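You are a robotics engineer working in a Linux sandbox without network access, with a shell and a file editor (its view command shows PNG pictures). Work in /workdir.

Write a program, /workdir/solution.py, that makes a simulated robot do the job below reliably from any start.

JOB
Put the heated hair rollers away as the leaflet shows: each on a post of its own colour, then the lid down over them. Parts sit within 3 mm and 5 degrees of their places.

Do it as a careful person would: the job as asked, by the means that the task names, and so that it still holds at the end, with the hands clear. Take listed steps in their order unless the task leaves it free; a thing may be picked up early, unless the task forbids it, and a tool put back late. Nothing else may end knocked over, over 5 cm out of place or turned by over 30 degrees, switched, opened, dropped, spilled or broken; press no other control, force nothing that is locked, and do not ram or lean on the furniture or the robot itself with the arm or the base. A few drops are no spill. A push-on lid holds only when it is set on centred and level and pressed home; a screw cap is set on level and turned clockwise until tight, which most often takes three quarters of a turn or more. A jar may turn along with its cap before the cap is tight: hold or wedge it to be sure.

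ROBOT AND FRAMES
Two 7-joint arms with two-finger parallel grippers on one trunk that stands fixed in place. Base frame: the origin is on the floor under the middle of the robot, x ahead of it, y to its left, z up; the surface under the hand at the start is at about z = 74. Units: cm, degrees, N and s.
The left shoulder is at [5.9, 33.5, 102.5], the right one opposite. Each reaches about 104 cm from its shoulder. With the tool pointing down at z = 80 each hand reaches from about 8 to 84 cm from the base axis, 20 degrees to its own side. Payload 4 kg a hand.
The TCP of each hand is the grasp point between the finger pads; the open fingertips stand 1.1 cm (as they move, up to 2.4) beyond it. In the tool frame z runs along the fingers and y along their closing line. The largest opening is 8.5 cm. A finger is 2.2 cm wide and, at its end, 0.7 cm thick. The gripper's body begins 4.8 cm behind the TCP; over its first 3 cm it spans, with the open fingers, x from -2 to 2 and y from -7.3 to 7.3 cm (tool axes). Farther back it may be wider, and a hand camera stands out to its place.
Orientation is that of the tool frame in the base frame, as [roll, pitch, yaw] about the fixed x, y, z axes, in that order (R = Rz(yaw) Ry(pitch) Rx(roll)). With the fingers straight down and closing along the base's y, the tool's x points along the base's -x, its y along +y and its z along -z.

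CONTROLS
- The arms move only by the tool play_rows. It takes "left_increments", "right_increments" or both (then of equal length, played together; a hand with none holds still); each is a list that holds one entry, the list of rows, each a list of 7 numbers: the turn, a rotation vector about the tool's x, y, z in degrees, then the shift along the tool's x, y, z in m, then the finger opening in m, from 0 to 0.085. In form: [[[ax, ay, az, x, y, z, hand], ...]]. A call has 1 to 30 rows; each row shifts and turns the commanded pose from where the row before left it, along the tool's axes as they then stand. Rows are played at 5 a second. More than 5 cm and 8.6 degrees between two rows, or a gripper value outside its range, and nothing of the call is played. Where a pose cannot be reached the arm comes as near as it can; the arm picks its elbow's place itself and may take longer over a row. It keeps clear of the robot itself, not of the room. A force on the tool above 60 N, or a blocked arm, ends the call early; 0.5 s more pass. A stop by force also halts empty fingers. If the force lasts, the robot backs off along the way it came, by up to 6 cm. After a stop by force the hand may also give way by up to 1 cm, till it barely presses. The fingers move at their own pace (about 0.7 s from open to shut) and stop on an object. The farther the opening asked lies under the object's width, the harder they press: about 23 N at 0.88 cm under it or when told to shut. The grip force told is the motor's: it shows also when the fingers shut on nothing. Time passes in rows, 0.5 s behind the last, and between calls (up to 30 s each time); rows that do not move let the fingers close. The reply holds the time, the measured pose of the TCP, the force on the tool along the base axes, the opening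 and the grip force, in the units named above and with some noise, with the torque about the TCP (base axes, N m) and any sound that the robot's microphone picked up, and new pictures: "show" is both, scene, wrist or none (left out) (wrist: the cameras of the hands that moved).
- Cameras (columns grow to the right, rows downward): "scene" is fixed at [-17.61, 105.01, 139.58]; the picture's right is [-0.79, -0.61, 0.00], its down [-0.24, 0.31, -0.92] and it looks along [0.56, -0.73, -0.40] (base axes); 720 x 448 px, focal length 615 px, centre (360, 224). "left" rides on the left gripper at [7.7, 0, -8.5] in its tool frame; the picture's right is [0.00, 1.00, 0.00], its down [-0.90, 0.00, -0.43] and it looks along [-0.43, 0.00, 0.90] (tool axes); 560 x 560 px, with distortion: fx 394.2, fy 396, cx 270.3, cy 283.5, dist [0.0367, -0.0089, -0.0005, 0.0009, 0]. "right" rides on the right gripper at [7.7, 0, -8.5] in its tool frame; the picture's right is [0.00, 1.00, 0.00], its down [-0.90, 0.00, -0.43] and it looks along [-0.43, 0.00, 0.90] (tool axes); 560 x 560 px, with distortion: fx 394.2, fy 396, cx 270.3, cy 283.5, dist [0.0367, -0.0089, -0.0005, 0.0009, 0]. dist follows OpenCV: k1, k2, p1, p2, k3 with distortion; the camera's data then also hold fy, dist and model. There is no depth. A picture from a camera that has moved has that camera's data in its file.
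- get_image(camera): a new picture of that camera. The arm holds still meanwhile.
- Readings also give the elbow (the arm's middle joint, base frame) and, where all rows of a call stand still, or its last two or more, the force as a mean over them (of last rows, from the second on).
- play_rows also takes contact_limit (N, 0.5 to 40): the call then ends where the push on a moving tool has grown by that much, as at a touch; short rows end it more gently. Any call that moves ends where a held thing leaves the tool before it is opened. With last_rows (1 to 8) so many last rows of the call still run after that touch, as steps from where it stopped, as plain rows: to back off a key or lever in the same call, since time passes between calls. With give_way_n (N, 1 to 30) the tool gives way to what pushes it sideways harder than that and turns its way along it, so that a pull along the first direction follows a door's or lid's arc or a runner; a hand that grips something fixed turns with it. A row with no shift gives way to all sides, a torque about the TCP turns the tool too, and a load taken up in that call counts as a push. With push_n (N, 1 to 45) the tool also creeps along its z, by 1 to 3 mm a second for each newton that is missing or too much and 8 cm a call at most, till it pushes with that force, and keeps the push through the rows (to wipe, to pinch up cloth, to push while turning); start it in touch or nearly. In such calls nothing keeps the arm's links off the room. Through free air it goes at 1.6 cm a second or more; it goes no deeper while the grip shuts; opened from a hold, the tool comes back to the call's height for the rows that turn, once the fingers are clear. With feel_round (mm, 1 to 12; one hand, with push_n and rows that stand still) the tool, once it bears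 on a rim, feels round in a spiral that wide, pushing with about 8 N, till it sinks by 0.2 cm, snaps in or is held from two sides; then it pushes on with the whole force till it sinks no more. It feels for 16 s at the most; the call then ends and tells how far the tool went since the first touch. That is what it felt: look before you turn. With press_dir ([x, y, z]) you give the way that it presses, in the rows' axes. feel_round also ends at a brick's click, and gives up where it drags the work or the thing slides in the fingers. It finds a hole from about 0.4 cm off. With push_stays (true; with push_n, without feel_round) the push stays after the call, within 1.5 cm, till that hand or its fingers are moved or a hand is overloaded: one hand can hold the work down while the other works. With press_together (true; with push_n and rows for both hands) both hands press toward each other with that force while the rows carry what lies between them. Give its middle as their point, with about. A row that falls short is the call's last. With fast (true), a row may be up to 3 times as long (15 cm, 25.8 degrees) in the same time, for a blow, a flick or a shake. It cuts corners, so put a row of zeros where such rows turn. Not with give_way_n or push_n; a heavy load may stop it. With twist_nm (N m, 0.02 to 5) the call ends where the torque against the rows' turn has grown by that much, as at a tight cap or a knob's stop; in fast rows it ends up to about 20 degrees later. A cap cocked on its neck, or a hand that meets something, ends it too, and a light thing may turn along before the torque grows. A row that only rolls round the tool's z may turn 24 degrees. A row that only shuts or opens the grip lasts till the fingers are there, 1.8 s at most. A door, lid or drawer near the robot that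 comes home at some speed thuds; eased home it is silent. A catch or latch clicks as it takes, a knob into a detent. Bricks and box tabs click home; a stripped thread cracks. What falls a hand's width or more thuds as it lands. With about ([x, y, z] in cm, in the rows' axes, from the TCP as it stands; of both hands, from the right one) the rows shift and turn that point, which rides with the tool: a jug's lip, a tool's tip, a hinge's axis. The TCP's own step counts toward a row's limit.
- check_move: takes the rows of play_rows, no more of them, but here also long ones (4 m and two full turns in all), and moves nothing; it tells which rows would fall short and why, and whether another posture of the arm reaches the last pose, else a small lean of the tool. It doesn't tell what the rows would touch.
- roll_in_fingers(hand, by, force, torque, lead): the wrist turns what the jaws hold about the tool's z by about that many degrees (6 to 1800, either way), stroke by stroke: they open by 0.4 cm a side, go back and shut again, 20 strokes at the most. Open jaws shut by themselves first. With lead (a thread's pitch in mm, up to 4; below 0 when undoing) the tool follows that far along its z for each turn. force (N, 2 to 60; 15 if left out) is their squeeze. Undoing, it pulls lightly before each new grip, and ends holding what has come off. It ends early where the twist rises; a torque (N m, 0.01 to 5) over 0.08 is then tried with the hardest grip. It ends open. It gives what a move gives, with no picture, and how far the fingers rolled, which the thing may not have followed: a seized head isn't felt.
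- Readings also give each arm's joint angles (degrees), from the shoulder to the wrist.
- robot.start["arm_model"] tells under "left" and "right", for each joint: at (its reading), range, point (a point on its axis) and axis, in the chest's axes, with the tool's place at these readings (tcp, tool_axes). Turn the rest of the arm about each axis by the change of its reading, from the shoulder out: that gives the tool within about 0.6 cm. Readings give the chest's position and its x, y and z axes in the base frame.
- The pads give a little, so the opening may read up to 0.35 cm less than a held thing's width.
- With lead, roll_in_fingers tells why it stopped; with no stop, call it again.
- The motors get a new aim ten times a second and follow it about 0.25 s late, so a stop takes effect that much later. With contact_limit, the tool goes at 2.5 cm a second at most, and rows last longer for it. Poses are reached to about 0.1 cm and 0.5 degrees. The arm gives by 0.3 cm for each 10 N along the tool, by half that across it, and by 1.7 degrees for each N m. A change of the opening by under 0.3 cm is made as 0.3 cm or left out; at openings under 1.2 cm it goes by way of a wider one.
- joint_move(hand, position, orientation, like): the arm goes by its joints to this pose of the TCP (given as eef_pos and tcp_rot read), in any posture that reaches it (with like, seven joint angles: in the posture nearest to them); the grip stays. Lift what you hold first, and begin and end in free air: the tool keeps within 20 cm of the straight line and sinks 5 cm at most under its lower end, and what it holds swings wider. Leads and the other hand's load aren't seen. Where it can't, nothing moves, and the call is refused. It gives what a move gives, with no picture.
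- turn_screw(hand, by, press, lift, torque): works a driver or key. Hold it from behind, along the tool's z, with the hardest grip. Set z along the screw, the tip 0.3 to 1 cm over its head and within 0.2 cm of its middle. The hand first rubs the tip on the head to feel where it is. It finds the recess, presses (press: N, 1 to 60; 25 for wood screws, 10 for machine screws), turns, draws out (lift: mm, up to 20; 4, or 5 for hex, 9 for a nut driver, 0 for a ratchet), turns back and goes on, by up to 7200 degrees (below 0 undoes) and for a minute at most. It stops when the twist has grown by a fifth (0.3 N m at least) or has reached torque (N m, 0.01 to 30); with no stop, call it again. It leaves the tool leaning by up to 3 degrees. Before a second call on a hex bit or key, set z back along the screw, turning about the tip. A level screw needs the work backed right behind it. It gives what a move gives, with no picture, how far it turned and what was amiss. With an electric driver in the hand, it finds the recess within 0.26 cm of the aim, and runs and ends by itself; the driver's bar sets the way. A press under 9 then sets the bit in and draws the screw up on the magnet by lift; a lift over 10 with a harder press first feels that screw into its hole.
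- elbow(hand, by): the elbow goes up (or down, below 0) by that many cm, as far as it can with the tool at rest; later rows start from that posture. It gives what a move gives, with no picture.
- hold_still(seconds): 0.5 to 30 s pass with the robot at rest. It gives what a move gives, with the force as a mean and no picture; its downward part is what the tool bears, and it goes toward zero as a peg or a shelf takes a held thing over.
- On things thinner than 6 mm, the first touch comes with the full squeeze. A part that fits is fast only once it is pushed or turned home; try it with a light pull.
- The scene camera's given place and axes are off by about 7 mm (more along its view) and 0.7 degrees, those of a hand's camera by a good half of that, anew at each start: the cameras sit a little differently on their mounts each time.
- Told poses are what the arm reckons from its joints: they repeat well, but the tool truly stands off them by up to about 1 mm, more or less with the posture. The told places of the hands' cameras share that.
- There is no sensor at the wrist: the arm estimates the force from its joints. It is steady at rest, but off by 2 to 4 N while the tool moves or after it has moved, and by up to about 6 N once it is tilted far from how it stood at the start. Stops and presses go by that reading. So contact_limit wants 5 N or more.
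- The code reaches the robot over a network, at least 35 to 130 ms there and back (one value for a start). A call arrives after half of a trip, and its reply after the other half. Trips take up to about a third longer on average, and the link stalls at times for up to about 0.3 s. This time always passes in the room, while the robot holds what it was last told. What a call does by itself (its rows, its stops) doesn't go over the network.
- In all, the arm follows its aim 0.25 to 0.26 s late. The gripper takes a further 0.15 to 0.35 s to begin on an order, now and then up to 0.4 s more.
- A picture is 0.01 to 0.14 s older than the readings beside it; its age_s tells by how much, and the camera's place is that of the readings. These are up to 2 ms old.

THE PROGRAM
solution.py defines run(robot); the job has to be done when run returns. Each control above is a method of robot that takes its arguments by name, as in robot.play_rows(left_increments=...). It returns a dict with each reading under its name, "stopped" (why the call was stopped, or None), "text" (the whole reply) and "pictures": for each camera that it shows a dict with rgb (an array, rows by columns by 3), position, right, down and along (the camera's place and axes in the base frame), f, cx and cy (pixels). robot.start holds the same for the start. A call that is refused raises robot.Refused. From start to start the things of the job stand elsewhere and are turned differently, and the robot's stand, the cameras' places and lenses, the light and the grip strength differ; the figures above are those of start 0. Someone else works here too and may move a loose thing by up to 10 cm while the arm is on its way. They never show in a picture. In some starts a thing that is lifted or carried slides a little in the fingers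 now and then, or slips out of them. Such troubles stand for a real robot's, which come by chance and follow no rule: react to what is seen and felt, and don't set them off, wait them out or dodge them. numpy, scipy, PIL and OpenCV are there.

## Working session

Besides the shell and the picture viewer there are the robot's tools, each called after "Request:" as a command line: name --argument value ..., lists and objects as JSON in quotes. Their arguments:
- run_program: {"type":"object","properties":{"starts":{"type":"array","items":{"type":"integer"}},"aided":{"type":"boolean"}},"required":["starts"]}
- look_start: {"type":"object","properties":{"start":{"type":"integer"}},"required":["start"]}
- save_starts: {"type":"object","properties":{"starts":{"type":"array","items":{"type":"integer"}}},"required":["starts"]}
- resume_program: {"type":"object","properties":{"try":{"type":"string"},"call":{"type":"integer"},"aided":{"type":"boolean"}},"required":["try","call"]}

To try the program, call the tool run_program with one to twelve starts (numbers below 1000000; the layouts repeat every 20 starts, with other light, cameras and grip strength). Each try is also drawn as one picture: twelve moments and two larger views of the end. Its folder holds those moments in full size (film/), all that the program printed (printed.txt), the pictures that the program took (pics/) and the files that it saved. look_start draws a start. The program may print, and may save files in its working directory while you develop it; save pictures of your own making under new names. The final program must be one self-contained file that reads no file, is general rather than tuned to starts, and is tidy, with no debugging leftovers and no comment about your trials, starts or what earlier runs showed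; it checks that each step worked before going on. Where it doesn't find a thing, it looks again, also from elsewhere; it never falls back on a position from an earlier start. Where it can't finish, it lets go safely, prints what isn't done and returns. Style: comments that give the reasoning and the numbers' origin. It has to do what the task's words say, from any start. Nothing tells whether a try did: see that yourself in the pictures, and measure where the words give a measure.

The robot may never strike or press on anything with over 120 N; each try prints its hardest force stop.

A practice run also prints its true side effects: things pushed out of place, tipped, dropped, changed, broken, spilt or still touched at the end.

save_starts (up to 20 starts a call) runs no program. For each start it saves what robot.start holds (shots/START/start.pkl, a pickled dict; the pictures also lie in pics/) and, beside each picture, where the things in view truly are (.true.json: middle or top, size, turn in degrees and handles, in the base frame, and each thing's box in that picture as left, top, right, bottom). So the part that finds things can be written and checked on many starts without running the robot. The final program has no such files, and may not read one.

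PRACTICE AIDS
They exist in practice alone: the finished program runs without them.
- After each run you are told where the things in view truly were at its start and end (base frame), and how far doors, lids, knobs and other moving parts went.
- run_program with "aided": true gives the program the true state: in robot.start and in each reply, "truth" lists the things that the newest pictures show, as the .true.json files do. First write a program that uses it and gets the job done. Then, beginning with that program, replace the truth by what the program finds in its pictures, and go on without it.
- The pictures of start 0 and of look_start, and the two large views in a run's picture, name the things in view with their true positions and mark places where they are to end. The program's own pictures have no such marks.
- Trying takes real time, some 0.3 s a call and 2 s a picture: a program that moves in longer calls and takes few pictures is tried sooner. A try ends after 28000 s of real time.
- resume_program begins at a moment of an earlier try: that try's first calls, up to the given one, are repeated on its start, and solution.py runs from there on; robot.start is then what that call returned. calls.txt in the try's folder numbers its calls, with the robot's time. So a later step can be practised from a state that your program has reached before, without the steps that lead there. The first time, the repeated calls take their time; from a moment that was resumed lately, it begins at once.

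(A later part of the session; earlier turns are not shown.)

View /workdir/view/m0.jpg

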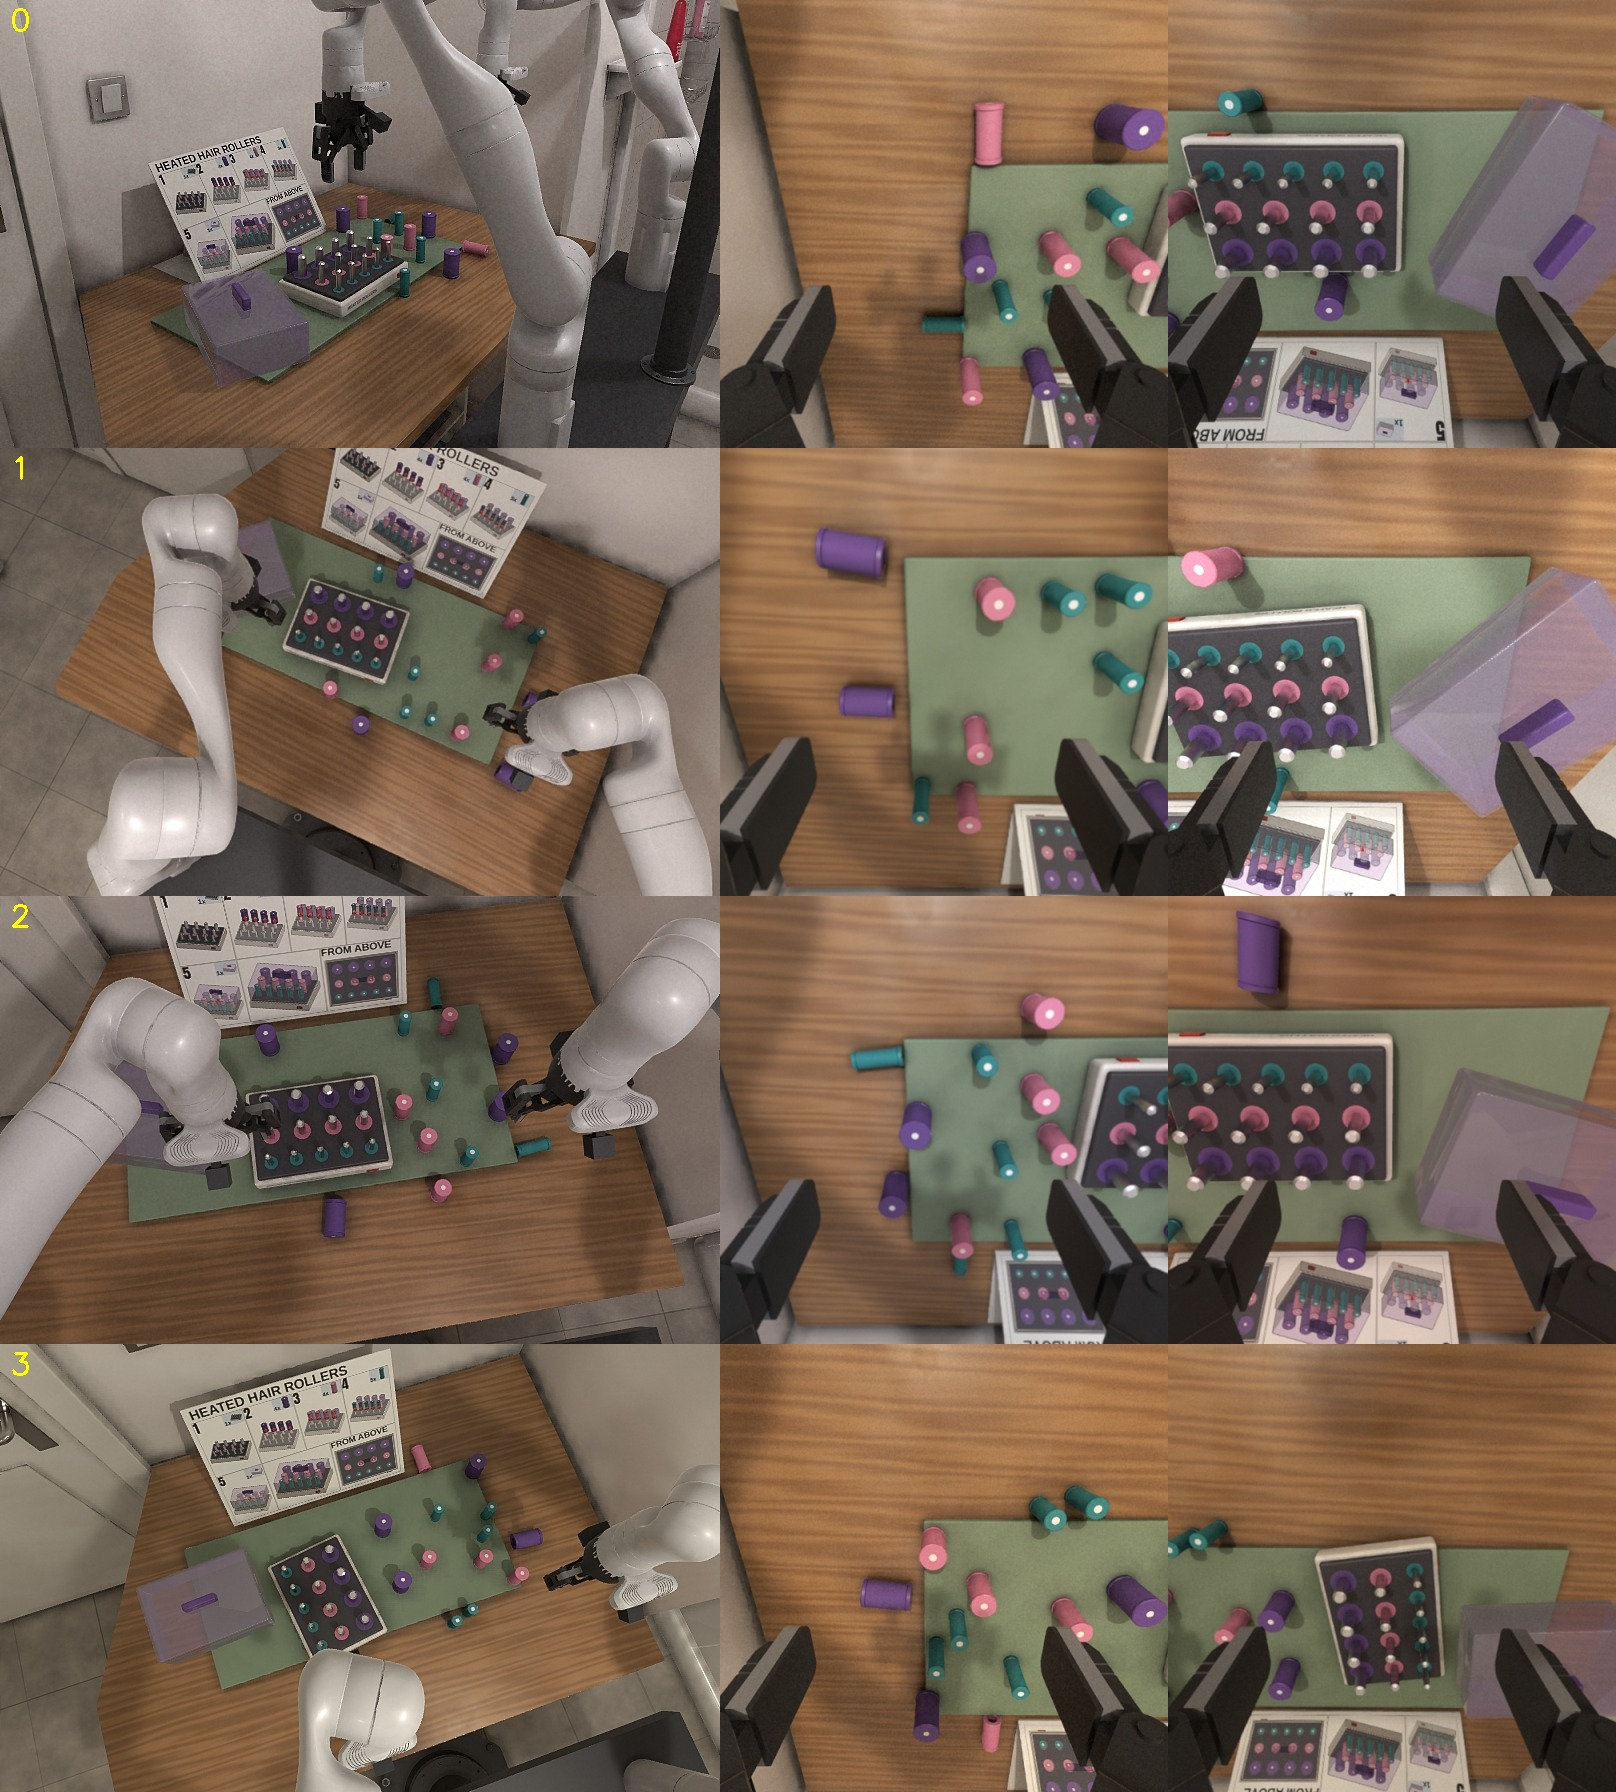

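View /workdir/view/m4.jpg

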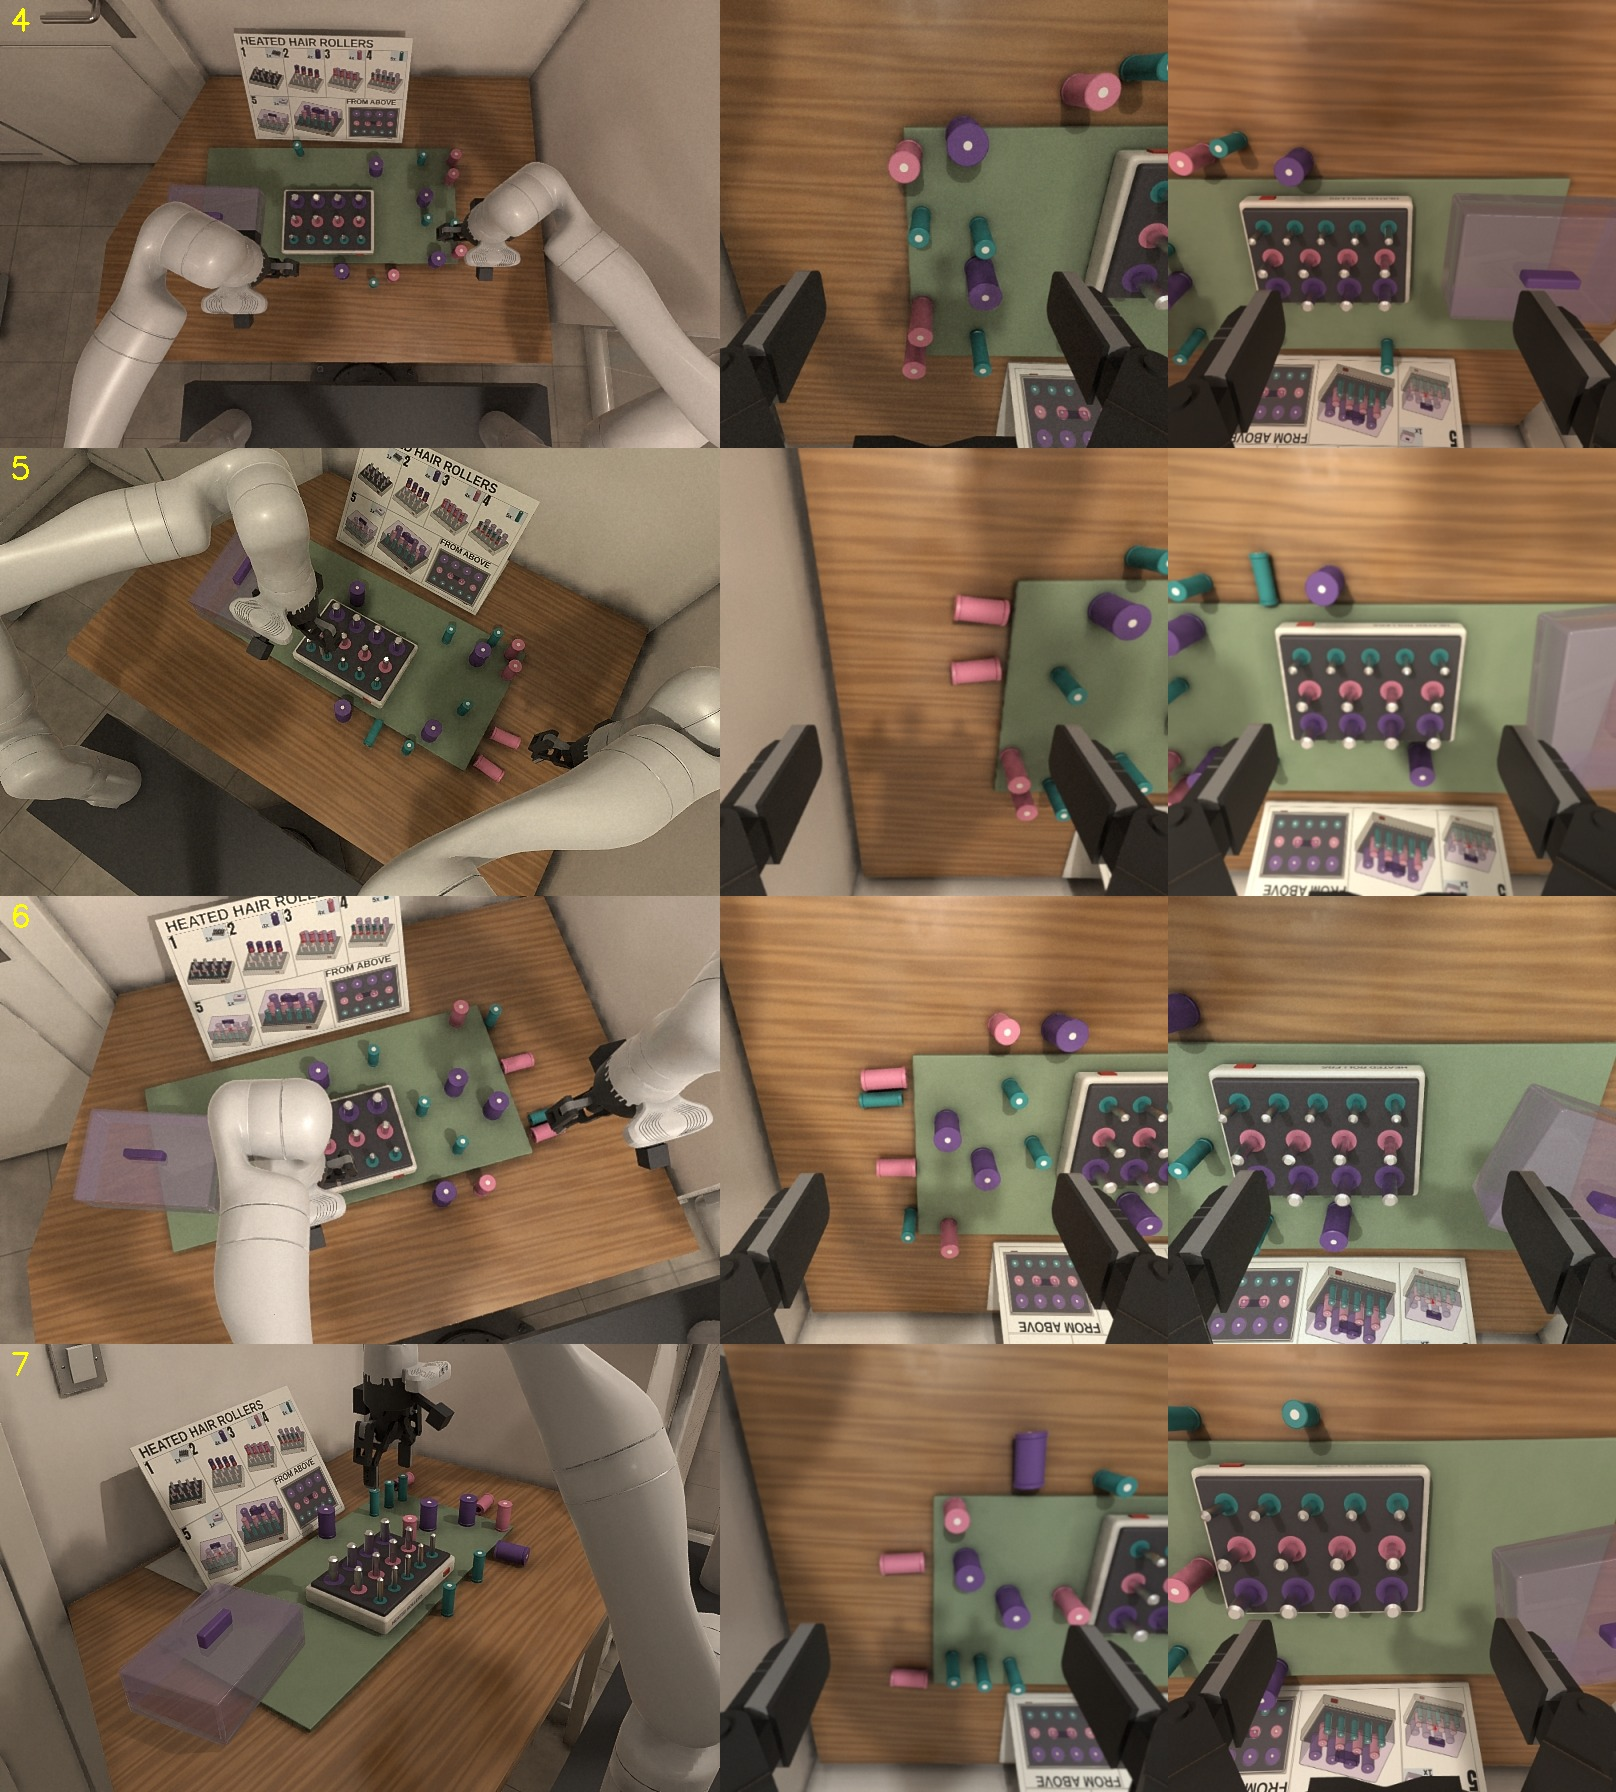

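```bash
cd /workdir; cat > dev/base.py <<'EOF'
import numpy as np, pickle, cv2
from scipy.spatial.transform import Rotation as Rot
DOWN=np.diag([-1.,1.,-1.])
def Rz(d): return Rot.from_euler('z',d,degrees=True).as_matrix()
def Ry(d): return Rot.from_euler('y',d,degrees=True).as_matrix()
def tool(yaw=0,tilt=0):
    # tilt>0: fingers point forward (away from camera side)
    return Rz(yaw)@Ry(-tilt)@DOWN
class B:
    def __init__(s,robot):
        s.r=robot; s.last=robot.start; s.open={'left':0.085,'right':0.085}; s.shots=[]
    def pose(s,h):
        return np.array(s.last[h+'_eef_pos'],float), Rot.from_euler('xyz',s.last[h+'_tcp_rot'],degrees=True).as_matrix()
    def rows(s,h,p1,R1,step=4.0,ang=8.0,op=None):
        p0,R0=s.pose(h); p1=np.array(p1,float)
        rv=Rot.from_matrix(R0.T@R1).as_rotvec()
        n=int(max(1,np.ceil(np.linalg.norm(p1-p0)/step),np.ceil(np.degrees(np.linalg.norm(rv))/ang)))
        out=[]
        if op is not None: s.open[h]=op
        for i in range(n):
            Ri=R0@Rot.from_rotvec(rv*i/n).as_matrix()
            out.append(list(np.degrees(rv/n))+list(Ri.T@(p1-p0)/n/100)+[s.open[h]])
        return [[float(x) for x in r] for r in out]
    def go(s,h,p,R,step=4.0,ang=8.0,op=None,**kw):
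        rows=s.rows(h,p,R,step,ang,op)
        for i in range(0,len(rows),30):
            s.last=s.r.play_rows(**{h+'_increments':[rows[i:i+30]]},**kw)
            if s.last['stopped']: break
        q,Q=s.pose(h)
        print('go',h,np.round(p,2),'->',q,'err',np.round(np.linalg.norm(q-p),2),round(np.degrees(Rot.from_matrix(Q.T@R).magnitude()),2),'t',s.last['time'],'stop',s.last['stopped'],'F',s.last[h+'_wrist_force'],'op',s.last[h+'_opening'],'J',s.last[h+'_joint angles'],'elbow',s.last[h+'_elbow'])
        return s.last
    def pic(s,c,tag=''):
        r=s.r.get_image(camera=c)
        s.shots.append((tag,c,r))
        return r
    def save(s):
        pickle.dump(s.shots,open('shots.pkl','wb'))
EOF
cat dev/base.py > solution.py; cat >> solution.py <<'EOF'
def run(robot):
    b=B(robot)
    print(robot.start.keys())
    r=b.go('left',[62,10,108],tool(0,55)); print(r['text']); print(r.keys())
    r=b.pic('left','leaflet'); print(r['text']); print(r.keys()); print({k:v for k,v in r['pictures']['left'].items() if k!='rgb'})
    b.go('left',[72,20,104],tool(0,45)); b.pic('left','leaflet')
    b.go('left',[72,2,104],tool(0,45)); b.pic('left','leaflet')
    b.go('left',[55,10,98],tool(0,0)); b.pic('left','heater')
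    b.go('left',[55,10,88],tool(0,0)); b.pic('left','heater')
    b.go('left',[50,15,92],tool(0,20)); 
    b.go('left',[46,15,82],tool(0,50)); b.pic('left','heater side')
    b.go('left',[46,15,95],tool(0,20)); 
    b.go('left',[58,38.6,98],tool(0,0)); b.pic('left','lid')
    b.go('left',[60,38.6,92],tool(65,0)); b.pic('left','lid')
    b.go('left',[42,38.6,95],tool(0,20)); 
    b.go('left',[40,38.6,84],tool(0,50)); b.pic('left','lid side')
    b.go('left',[45,38.6,105],tool(0,0));
    b.go('right',[43.8,-23.3,84],tool(0,0)); b.pic('right','lying')
    b.go('right',[36,-23.3,82],tool(0,25)); b.pic('right','lying')
    b.go('right',[52,-23.3,88],tool(0,-35)); b.pic('right','lying')
    b.go('right',[71.4,-28,88],tool(0,0)); b.pic('right','lying')
    b.go('right',[71.4,-26,86],tool(90,20)); b.pic('right','lying')
    b.go('right',[71.4,-28,88],tool(0,0));
    b.go('right',[71.4,-30,86],tool(-90,20)); b.pic('right','lying')
    b.go('right',[60,-20,100],tool(0,0),op=0.0); b.go('right',[60,-20,100],tool(0,0),op=0.0); b.pic('right','closed')
    b.go('right',[60,-20,100],tool(0,0),op=0.03);b.go('right',[60,-20,100],tool(0,0),op=0.03); b.pic('right','3cm')
    b.go('right',[60,-20,110],tool(-45,50),op=0.085); b.pic('right','room')
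    b.pic('scene')
    r=robot.check_move(right_increments=[b.rows('right',[100,-20,80],tool(0,0),step=20,ang=40)]); print(r)
    b.save()
EOF
```

```text
(no output)
```

Request:
run_program --starts '[0]' --aided true

```text
start 0: the program ran to its end; ended at 54 s after 45 calls; force stops 0; side effects: none; picture: runs/002_start0/film.png
truly, at the start (base frame, cm): roller heater middle [58.5, 10.0, 79.4], turned -90.0 degrees; large purple roller middle [42.9, -9.4, 77.1], turned 111.0 degrees; large purple roller middle [57.9, -24.1, 78.1], turned -102.0 degrees; large purple roller middle [78.0, -13.7, 78.1], turned -166.0 degrees; large purple roller middle [71.0, 12.8, 78.1], turned -64.0 degrees; medium pink roller middle [43.8, -23.3, 75.5], turned 3.0 degrees; medium pink roller middle [57.4, -14.3, 78.1], turned -90.0 degrees; medium pink roller middle [79.4, -24.0, 78.1], turned -4.0 degrees; medium pink roller middle [58.2, -5.4, 78.1], turned -7.0 degrees; small teal roller middle [51.4, -9.7, 78.1], turned 139.0 degrees; small teal roller middle [46.3, 4.9, 77.1], turned 14.0 degrees; small teal roller middle [64.6, -20.2, 78.1], turned -179.0 degrees; small teal roller middle [66.2, -12.8, 78.1], turned -107.0 degrees; small teal roller middle [71.4, -28.1, 75.1], turned -178.0 degrees; clear roller lid middle [60.0, 38.6, 80.3], turned 155.0 degrees; roller board middle [64.0, 10.0, 74.5], turned -90.0 degrees
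truly, at the end (base frame, cm): roller heater middle [58.5, 10.0, 79.4], turned -90.0 degrees; large purple roller middle [42.9, -9.4, 77.1], turned 111.0 degrees; large purple roller middle [57.9, -24.1, 78.1], turned -102.0 degrees; large purple roller middle [78.0, -13.7, 78.1], turned -166.0 degrees; large purple roller middle [71.0, 12.8, 78.1], turned -64.0 degrees; medium pink roller middle [43.8, -23.3, 75.5], turned 3.0 degrees; medium pink roller middle [57.4, -14.3, 78.1], turned -90.0 degrees; medium pink roller middle [79.4, -24.0, 78.1], turned -4.0 degrees; medium pink roller middle [58.2, -5.4, 78.1], turned -7.0 degrees; small teal roller middle [51.4, -9.7, 78.1], turned 139.0 degrees; small teal roller middle [46.3, 4.9, 77.1], turned 14.0 degrees; small teal roller middle [64.6, -20.2, 78.1], turned -179.0 degrees; small teal roller middle [66.2, -12.8, 78.1], turned -107.0 degrees; small teal roller middle [71.4, -28.1, 75.1], turned -178.0 degrees; clear roller lid middle [60.0, 38.6, 80.3], turned 155.0 degrees
 None, 'text': 'right hand would fall short: row 2, 3 (row 2: joint 4 at its end (1 is at the shoulder); short by 3.2 cm and 4.0 degrees; no clear posture reaches the last pose from here)', 'right hand would fall short': 'row 2, 3 (row 2: joint 4 at its end (1 is at the shoulder); short by 3.2 cm and 4.0 degrees; no clear posture reaches the last pose from here)', 'truth': [{'name': 'roller heater', 'centre': [58.5, 10.0, 79.4], 'size': [24.4, 17.4, 8.8], 'yaw': -90.0, 'tilt': 0, 'foot_top_z': [75.0, 83.8]}, {'name': 'large purple roller', 'centre': [42.9, -9.4, 77.1], 'size': [3.8, 3.8, 6.2], 'yaw': 111.0, 'tilt': 0, 'foot_top_z': [74.0, 80.2]}, {'name': 'large purple roller', 'centre': [57.9, -24.1, 78.1], 'size': [3.8, 3.8, 6.2], 'yaw':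 -102.0, 'tilt': 0, 'foot_top_z': [75.0, 81.2]}, {'name': 'large purple roller', 'centre': [78.0, -13.7, 78.1], 'size': [3.8, 3.8, 6.2], 'yaw': -166.0, 'tilt': 0, 'foot_top_z': [75.0, 81.2]}, {'name': 'large purple roller', 'centre': [71.0, 12.8, 78.1], 'size': [3.8, 3.8, 6.2], 'yaw': -64.0, 'tilt': 0, 'foot_top_z': [75.0, 81.2]}, {'name': 'medium pink roller', 'centre': [43.8, -23.3, 75.5], 'size': [3.0, 3.0, 6.2], 'yaw': 3.0, 'tilt': 89, 'foot_top_z': [73.9, 77.0]}, {'name': 'medium pink roller', 'centre': [57.4, -14.3, 78.1], 'size': [3.0, 3.0, 6.2], 'yaw': -90.0, 'tilt': 0, 'foot_top_z': [75.0, 81.2]}, {'name': 'medium pink roller', 'centre': [79.4, -24.0, 78.1], 'size': [3.0, 3.0, 6.2], 'yaw': -4.0, 'tilt': 0, 'foot_top_z': [75.0, 81.2]}, {'name': 'medium pink roller', 'centre': [58.2, -5.4, 78.1], 'size': [3.0, 3.0, 6.2], 'yaw': -7.0, 'tilt': 0, 'foot_top_z': [75.0, 81.2]}, {'name': 'small teal roller', 'centre': [51.4, -9.7, 78.1], 'size': [2.3, 2.3, 6.2], 'yaw': 139.0, 'tilt': 0, 'foot_top_z': [75.0, 81.2]}, {'name': 'small teal roller', 'centre': [46.3, 4.9, 77.1], 'size': [2.3, 2.3, 6.2], 'yaw': 14.0, 'tilt': 0, 'foot_top_z': [74.0, 80.2]}, {'name': 'small teal roller', 'centre': [64.6, -20.2, 78.1], 'size': [2.3, 2.3, 6.2], 'yaw': -179.0, 'tilt': 0, 'foot_top_z': [75.0, 81.2]}, {'name': 'small teal roller', 'centre': [66.2, -12.8, 78.1], 'size': [2.3, 2.3, 6.2], 'yaw': -107.0, 'tilt': 0, 'foot_top_z': [75.0, 81.2]}, {'name': 'small teal roller', 'centre': [71.4, -28.1, 75.1], 'size': [2.3, 2.3, 6.2], 'yaw': -178.0, 'tilt': 90, 'foot_top_z': [73.9, 76.4]}, {'name': 'clear roller lid', 'centre': [60.0, 38.6, 80.3], 'size': [23.8, 16.8, 10.6], 'yaw': 155.0, 'tilt': 0, 'foot_top_z': [75.0, 85.6]}], 'pictures': {}}
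```

```bash
cd /workdir; ls runs/002_start0 runs/002_start0/pics | head -70; cut -c1-330 runs/002_start0/printed.txt | grep -v truth | head -90; head -20 runs/002_start0/calls.txt
```

```text
runs/002_start0:
calls.txt
film
film.png
pics
printed.txt
shots.pkl
solution.py

runs/002_start0/pics:
000_left.json
000_left.png
000_right.json
000_right.png
000_scene.json
000_scene.png
002_left.json
002_left.png
004_left.json
004_left.png
007_left.json
007_left.png
009_left.json
009_left.png
011_left.json
011_left.png
015_left.json
015_left.png
019_left.json
019_left.png
021_left.json
021_left.png
025_left.json
025_left.png
029_right.json
029_right.png
031_right.json
031_right.png
034_right.json
034_right.png
036_right.json
036_right.png
038_right.json
038_right.png
042_right.json
042_right.png
045_right.json
045_right.png
049_right.json
049_right.png
051_right.json
051_right.png
052_scene.json
052_scene.png
dict_keys(['stopped', 'text', 'time', 'left_eef_pos', 'left_tcp_rot', 'left_wrist_force', 'left_moment', 'left_opening', 'left_finger_force', 'left_joint angles', 'left_elbow', 'right_eef_pos', 'right_tcp_rot', 'right_wrist_force', 'right_moment', 'right_opening', 'right_finger_force', 'right_joint angles', 'right_elbow', 'chest
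go left [ 62  10 108] -> [ 61.99  10.02 107.94] err 0.06 0.21 t 2.2 stop None F [-0.6, 2.5, -1.7] op 8.53 J [24.0, 17.5, -16.3, 105.9, 79.5, 35.3, 81.7] elbow [17.6, 28.4, 142.7]
time: 2.2
left_eef_pos: [61.99, 10.02, 107.94]
left_tcp_rot: [179.9, 54.8, 179.9]
left_wrist_force: [-0.6, 2.5, -1.7]
left_moment: [-0.34, -0.37, -0.31]
left_opening: 8.53
left_finger_force: 0.1
left_joint angles: [24.0, 17.5, -16.3, 105.9, 79.5, 35.3, 81.7]
left_elbow: [17.6, 28.4, 142.7]
right_eef_pos: [46.02, -28.91, 102.65]
right_tcp_rot: [180.0, 0.1, -180.0]
right_wrist_force: [-0.4, 0.8, -0.6]
right_moment: [-0.09, 0.05, -0.03]
right_opening: 8.53
right_finger_force: 0.1
right_joint angles: [-42.9, 38.8, -85.6, 92.2, 38.9, 85.5, 135.1]
right_elbow: [24.21, -51.51, 135.68]
left joints allow a turn about the tool's z of: [90.0, -260.0]
chest position: [-0.01, 0.01, 102.48]
chest axes: [[1.0, 0.0, 0.0], [0.0, 1.0, 0.0], [0.0, 0.0, 1.0]]
dict_keys(['stopped', 'text', 'time', 'left_eef_pos', 'left_tcp_rot', 'left_wrist_force', 'left_moment', 'left_opening', 'left_finger_force', 'left_joint angles', 'left_elbow', 'right_eef_pos', 'right_tcp_rot', 'right_wrist_force', 'right_moment', 'right_opening', 'right_finger_force', 'right_joint angles', 'right_elbow', "left 
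taken
{'position': array([ 50.66,  10.11, 106.41]), 'right': array([-1.0e-04,  1.0e+00,  1.1e-03]), 'down': array([ 0.1668, -0.001 ,  0.986 ]), 'along': array([ 9.860e-01,  3.000e-04, -1.668e-01]), 'f': 394.2, 'cx': 270.3, 'cy': 283.5, 'fy': 396.0, 'dist': array([ 0.0367, -0.0089, -0.0005,  0.0009,  0.    ]), 'model': 'radial', 'age_s
go left [ 72  20 104] -> [ 72.05  19.82 104.07] err 0.2 0.29 t 4.4 stop None F [0.1, 2.9, -1.1] op 8.53 J [0.7, 27.7, -23.6, 91.5, 55.0, 28.2, 120.5] elbow [25.3, 33.4, 139.9]
go left [ 72   2 104] -> [ 72.03   2.22 104.1 ] err 0.24 0.1 t 6.8 stop None F [-0.2, 1.7, -0.4] op 8.53 J [23.0, 37.3, -21.4, 74.2, 58.0, 45.2, 110.2] elbow [29.5, 23.61, 136.1]
go left [55 10 98] -> [54.95 10.04 97.98] err 0.07 0.52 t 8.6 stop None F [2.2, -0.2, -0.6] op 8.53 J [5.5, 39.3, -38.3, 70.5, 24.1, 77.6, 137.6] elbow [32.29, 31.1, 135.32]
go left [55 10 88] -> [54.98  9.87 87.95] err 0.14 0.41 t 10.6 stop None F [-0.4, -1.1, 0.9] op 8.53 J [5.7, 45.6, -36.1, 78.9, 27.4, 64.6, 134.6] elbow [35.7, 30.71, 132.2]
go left [50 15 92] -> [50.03 15.05 91.94] err 0.08 0.28 t 12.0 stop None F [-0.1, 0.8, 0.7] op 8.53 J [4.7, 23.6, -31.5, 110.8, 39.5, 37.6, 118.4] elbow [22.61, 32.31, 141.22]
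go left [46 15 82] -> [45.89 14.94 82.1 ] err 0.16 0.17 t 15.2 stop None F [-0.7, 1.2, -0.9] op 8.53 J [39.5, 44.2, -11.2, 144.8, 132.6, 61.3, -1.1] elbow [28.9, 14.81, 132.71]
go left [46 15 95] -> [46.06 15.18 94.88] err 0.22 0.27 t 19.2 stop None F [0.7, 2.0, -0.2] op 8.53 J [3.9, 16.4, -33.2, 114.1, 32.5, 39.4, 122.2] elbow [17.48, 32.81, 142.89]
go left [58.  38.6 98. ] -> [57.86 38.66 97.92] err 0.17 0.52 t 21.2 stop None F [0.1, -0.9, -0.1] op 8.53 J [-25.1, 36.5, -34.3, 74.0, 20.1, 76.0, 171.2] elbow [28.11, 44.09, 136.51]
go left [60.  38.6 92. ] -> [60.08 38.51 91.96] err 0.13 0.58 t 23.6 stop None F [-0.7, 0.4, 1.3] op 8.53 J [-15.5, 38.8, -17.4, 76.7, 12.1, 65.9, 111.6] elbow [31.09, 40.5, 135.41]
go left [42.  38.6 95. ] -> [41.99 38.67 95.09] err 0.11 0.19 t 26.4 stop None F [-0.7, -0.2, 0.0] op 8.53 J [-76.1, 11.6, -71.4, 126.0, 17.2, 31.2, 173.8] elbow [6.98, 40.92, 143.79]
go left [40.  38.6 84. ] -> [41.18 38.66 90.34] err 6.45 17.2 t 28.2 stop None F [1.3, 1.4, -0.7] op 8.53 J [-55.7, 10.2, -42.6, 145.0, 19.7, -4.6, 175.5] elbow [9.41, 39.19, 144.01]
go left [ 45.   38.6 105. ] -> [ 44.96  38.61 104.98] err 0.05 0.37 t 30.5 stop None F [0.2, -1.3, -0.1] op 8.53 J [-52.8, 22.8, -63.4, 90.6, 20.4, 79.2, 167.3] elbow [14.82, 46.1, 141.51]
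go right [ 43.8 -23.3  84. ] -> [ 45.44 -27.83  95.03] err 12.04 2.73 t 32.6 stop stopped in row 4 (right hand): the arm was blocked (upper arm on something outside); the commanded pose is now the measured one F [-0.1, 1.8, -0.9] op 8.53 J [-38.1, 37.0, -73.7, 103.1, 40.0, 70.0, 130.4] elbow [24.9, -49.09, 136.4]
go right [ 36.  -23.3  82. ] -> [ 37.11 -23.86  83.56] err 1.99 2.81 t 35.2 stop None F [-0.1, 0.7, -0.8] op 8.53 J [-15.9, 28.9, -54.6, 145.0, 96.8, 34.8, 57.3] elbow [24.92, -39.19, 139.6]
go right [ 52.  -23.3  88. ] -> [ 40.49 -23.73  84.77] err 11.96 44.7 t 37.8 stop stopped in row 3 (right hand): the arm was blocked (upper arm on something outside); the commanded pose is now the measured one F [0.9, 0.3, -0.3] op 8.53 J [-26.5, 34.7, -61.4, 127.2, 59.1, 41.4, 104.1] elbow [26.61, -44.28, 137.41]
go right [ 71.4 -28.   88. ] -> [ 43.13 -24.1   85.29] err 28.67 9.6 t 38.9 stop stopped in row 2 (right hand): the arm was blocked (upper arm on something outside); the commanded pose is now the measured one F [-0.1, 1.3, 0.5] op 8.53 J [-27.5, 36.7, -61.6, 122.5, 57.5, 44.3, 108.8] elbow [27.51, -45.19, 136.49]
go right [ 71.4 -26.   86. ] -> [ 45.14 -23.86  86.39] err 26.35 83.96 t 40.7 stop stopped in row 3 (right hand): the arm was blocked (upper arm on something outside); the commanded pose is now the measured one F [0.3, 0.9, -0.7] op 8.53 J [-26.7, 35.3, -60.2, 120.4, 56.7, 43.5, 117.5] elbow [26.89, -44.5, 137.21]
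go right [ 71.4 -28.   88. ] -> [ 49.81 -24.56  88.44] err 21.87 14.07 t 42.6 stop stopped in row 3 (right hand): the arm was blocked (upper arm on something outside); the commanded pose is now the measured one F [-0.3, 1.3, -0.6] op 8.53 J [-25.0, 35.4, -56.9, 111.8, 51.6, 47.3, 126.2] elbow [27.3, -43.91, 137.09]
go right [ 71.4 -30.   86. ] -> [ 71.4  -29.93  86.  ] err 0.07 0.26 t 45.7 stop None F [0.2, 0.4, 0.1] op 8.53 J [4.2, 62.2, -23.3, 44.4, 39.7, 84.1, 66.0] elbow [43.12, -30.9, 122.3]
go right [ 60 -20 100] -> [ 59.99 -20.06 100.  ] err 0.06 0.49 t 48.8 stop None F [0.8, 0.8, -0.7] op 0.0 J [-10.5, 45.5, -54.8, 63.6, 36.0, 86.7, 143.7] elbow [35.0, -39.22, 132.41]
go right [ 60 -20 100] -> [ 59.98 -20.03 100.  ] err 0.04 0.3 t 49.5 stop None F [0.5, 0.8, -0.8] op 0.0 J [-10.5, 45.7, -54.8, 63.2, 35.6, 86.9, 143.4] elbow [35.11, -39.2, 132.29]
go right [ 60 -20 100] -> [ 60.02 -19.92  99.99] err 0.08 0.35 t 50.9 stop None F [0.7, 1.1, -0.5] op 3.0 J [-10.2, 45.6, -54.6, 63.3, 35.9, 86.8, 143.1] elbow [35.11, -39.01, 132.29]
go right [ 60 -20 100] -> [ 59.97 -19.97 100.01] err 0.04 0.59 t 51.6 stop None F [0.9, 0.7, -1.1] op 3.0 J [-10.1, 46.0, -54.7, 62.6, 35.7, 87.7, 144.0] elbow [35.3, -38.98, 132.09]
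go right [ 60 -20 110] -> [ 59.99 -20.04 110.02] err 0.05 0.33 t 54.1 stop None F [1.7, 1.7, -1.4] op 8.53 J [17.4, 29.5, -33.8, 83.2, 66.4, 84.7, 71.2] elbow [25.71, -27.51, 139.31]
{'stopped': None, 'text': 'right hand would fall short: row 2, 3 (row 2: joint 4 at its end (1 is at the shoulder); short by 3.2 cm and 4.0 degrees; no clear posture reaches the last pose from here)', 'right hand would fall short': 'row 2, 3 (row 2: joint 4 at its end (1 is at the shoulder); short by 3.2 cm and 4.0 degrees; no c
1 2.2 s play_rows
2 2.3 s get_image
3 4.4 s play_rows
4 4.5 s get_image
5 6.8 s play_rows
6 6.8 s get_image
7 8.6 s play_rows
8 8.7 s get_image
9 10.6 s play_rows
10 10.7 s get_image
11 12.0 s play_rows
12 15.2 s play_rows
13 15.2 s get_image
14 19.2 s play_rows
15 21.2 s play_rows
16 21.3 s get_image
17 23.6 s play_rows
18 23.7 s get_image
19 26.4 s play_rows
20 28.2 s play_rows
```

View /workdir/runs/002_start0/film.png

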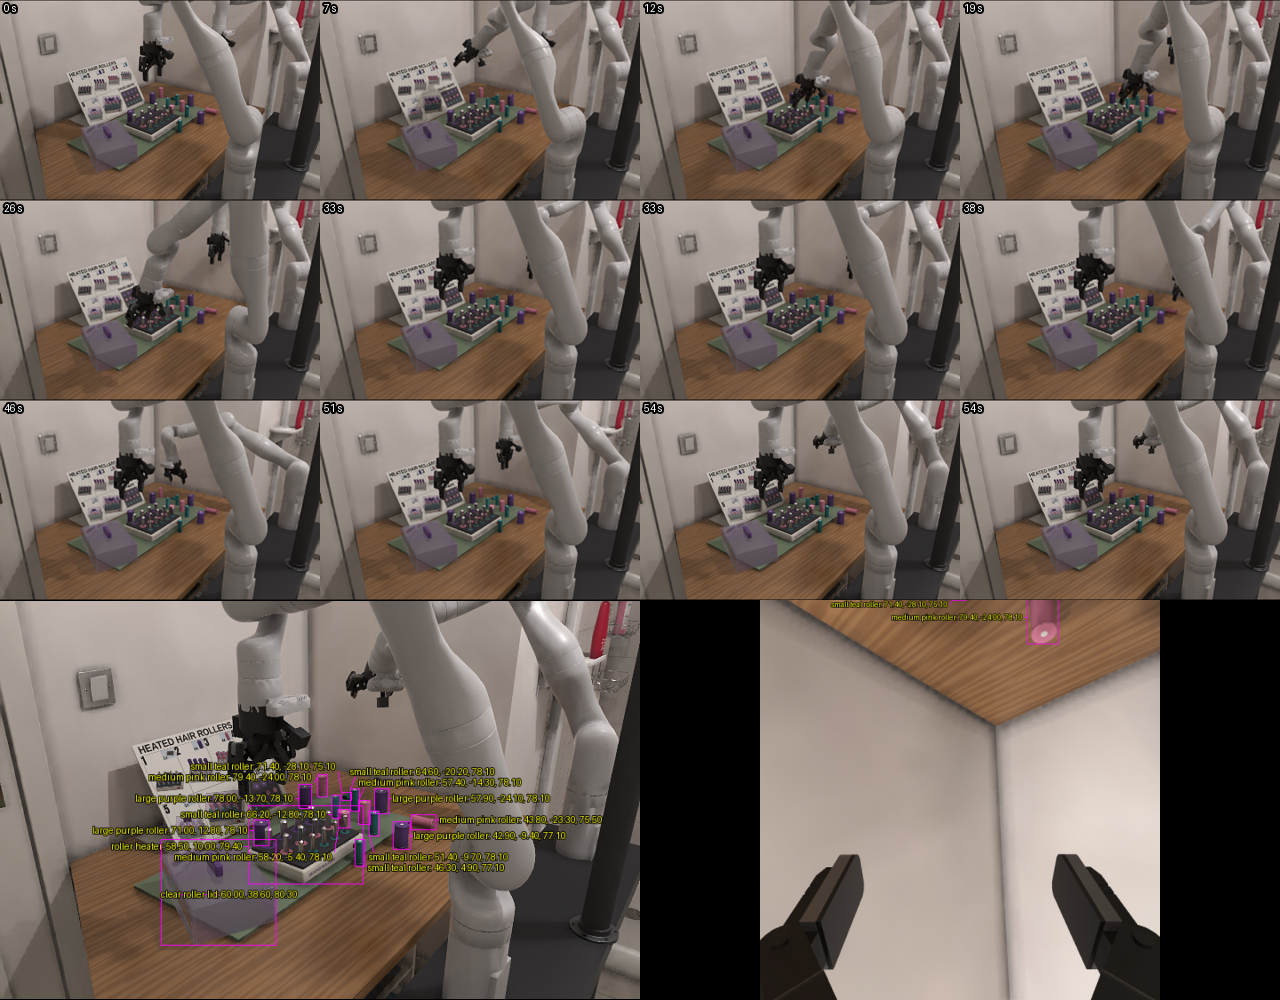

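```bash
cd /workdir; cat > dev/grid.py <<'EOF'
import sys,cv2,numpy as np
out=sys.argv[1]; cols=int(sys.argv[2]); sc=float(sys.argv[3]); fs=sys.argv[4:]
ims=[cv2.imread(f) for f in fs]
H=max(i.shape[0] for i in ims);W=max(i.shape[1] for i in ims)
t=[]
for f,i in zip(fs,ims):
    c=np.zeros((H,W,3),np.uint8);c[:i.shape[0],:i.shape[1]]=i
    c=cv2.resize(c,None,fx=sc,fy=sc,interpolation=cv2.INTER_CUBIC if sc>1 else cv2.INTER_AREA)
    cv2.putText(c,f.split('/')[-1][:-4],(5,18),0,0.55,(0,255,255),1);t.append(c)
while len(t)%cols:t.append(t[0]*0)
cv2.imwrite(out,np.vstack([np.hstack(t[i:i+cols]) for i in range(0,len(t),cols)]),[cv2.IMWRITE_JPEG_QUALITY,93])
EOF
P=runs/002_start0/pics; python3 dev/grid.py view/a.jpg 3 1 $P/002_left.png $P/004_left.png $P/007_left.png $P/009_left.png $P/011_left.png $P/015_left.png $P/019_left.png $P/021_left.png $P/025_left.png
```

```text
(no output)
```

View /workdir/view/a.jpg

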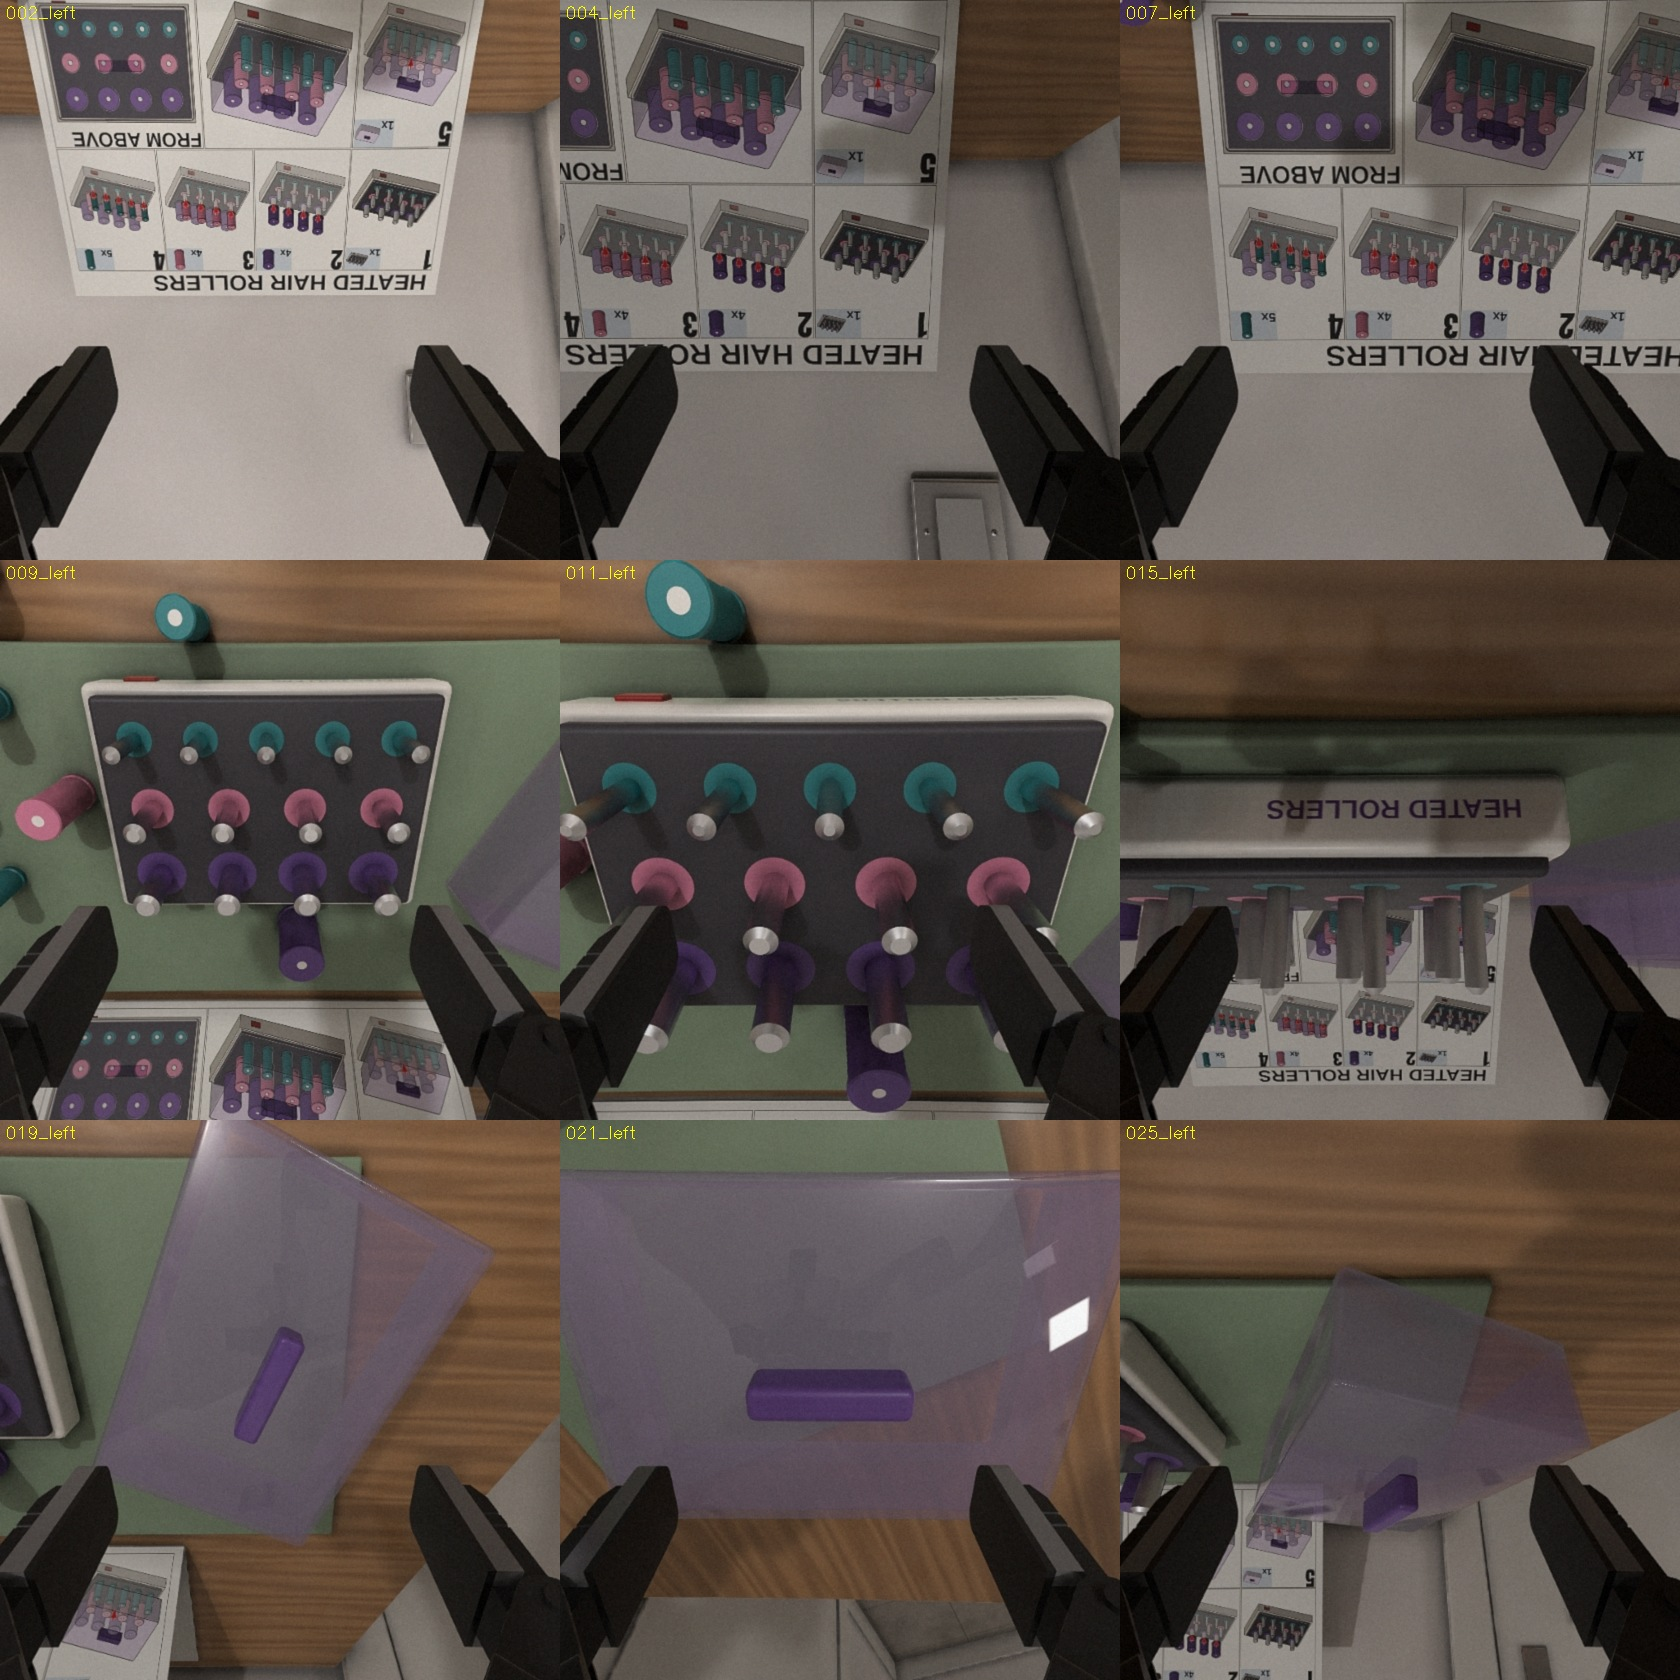

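```bash
cd /workdir; P=runs/002_start0/pics; python3 dev/grid.py view/a.jpg 3 0.9 $P/029_right.png $P/031_right.png $P/034_right.png $P/036_right.png $P/038_right.png $P/042_right.png $P/045_right.png $P/049_right.png $P/051_right.png
```

```text
(no output)
```

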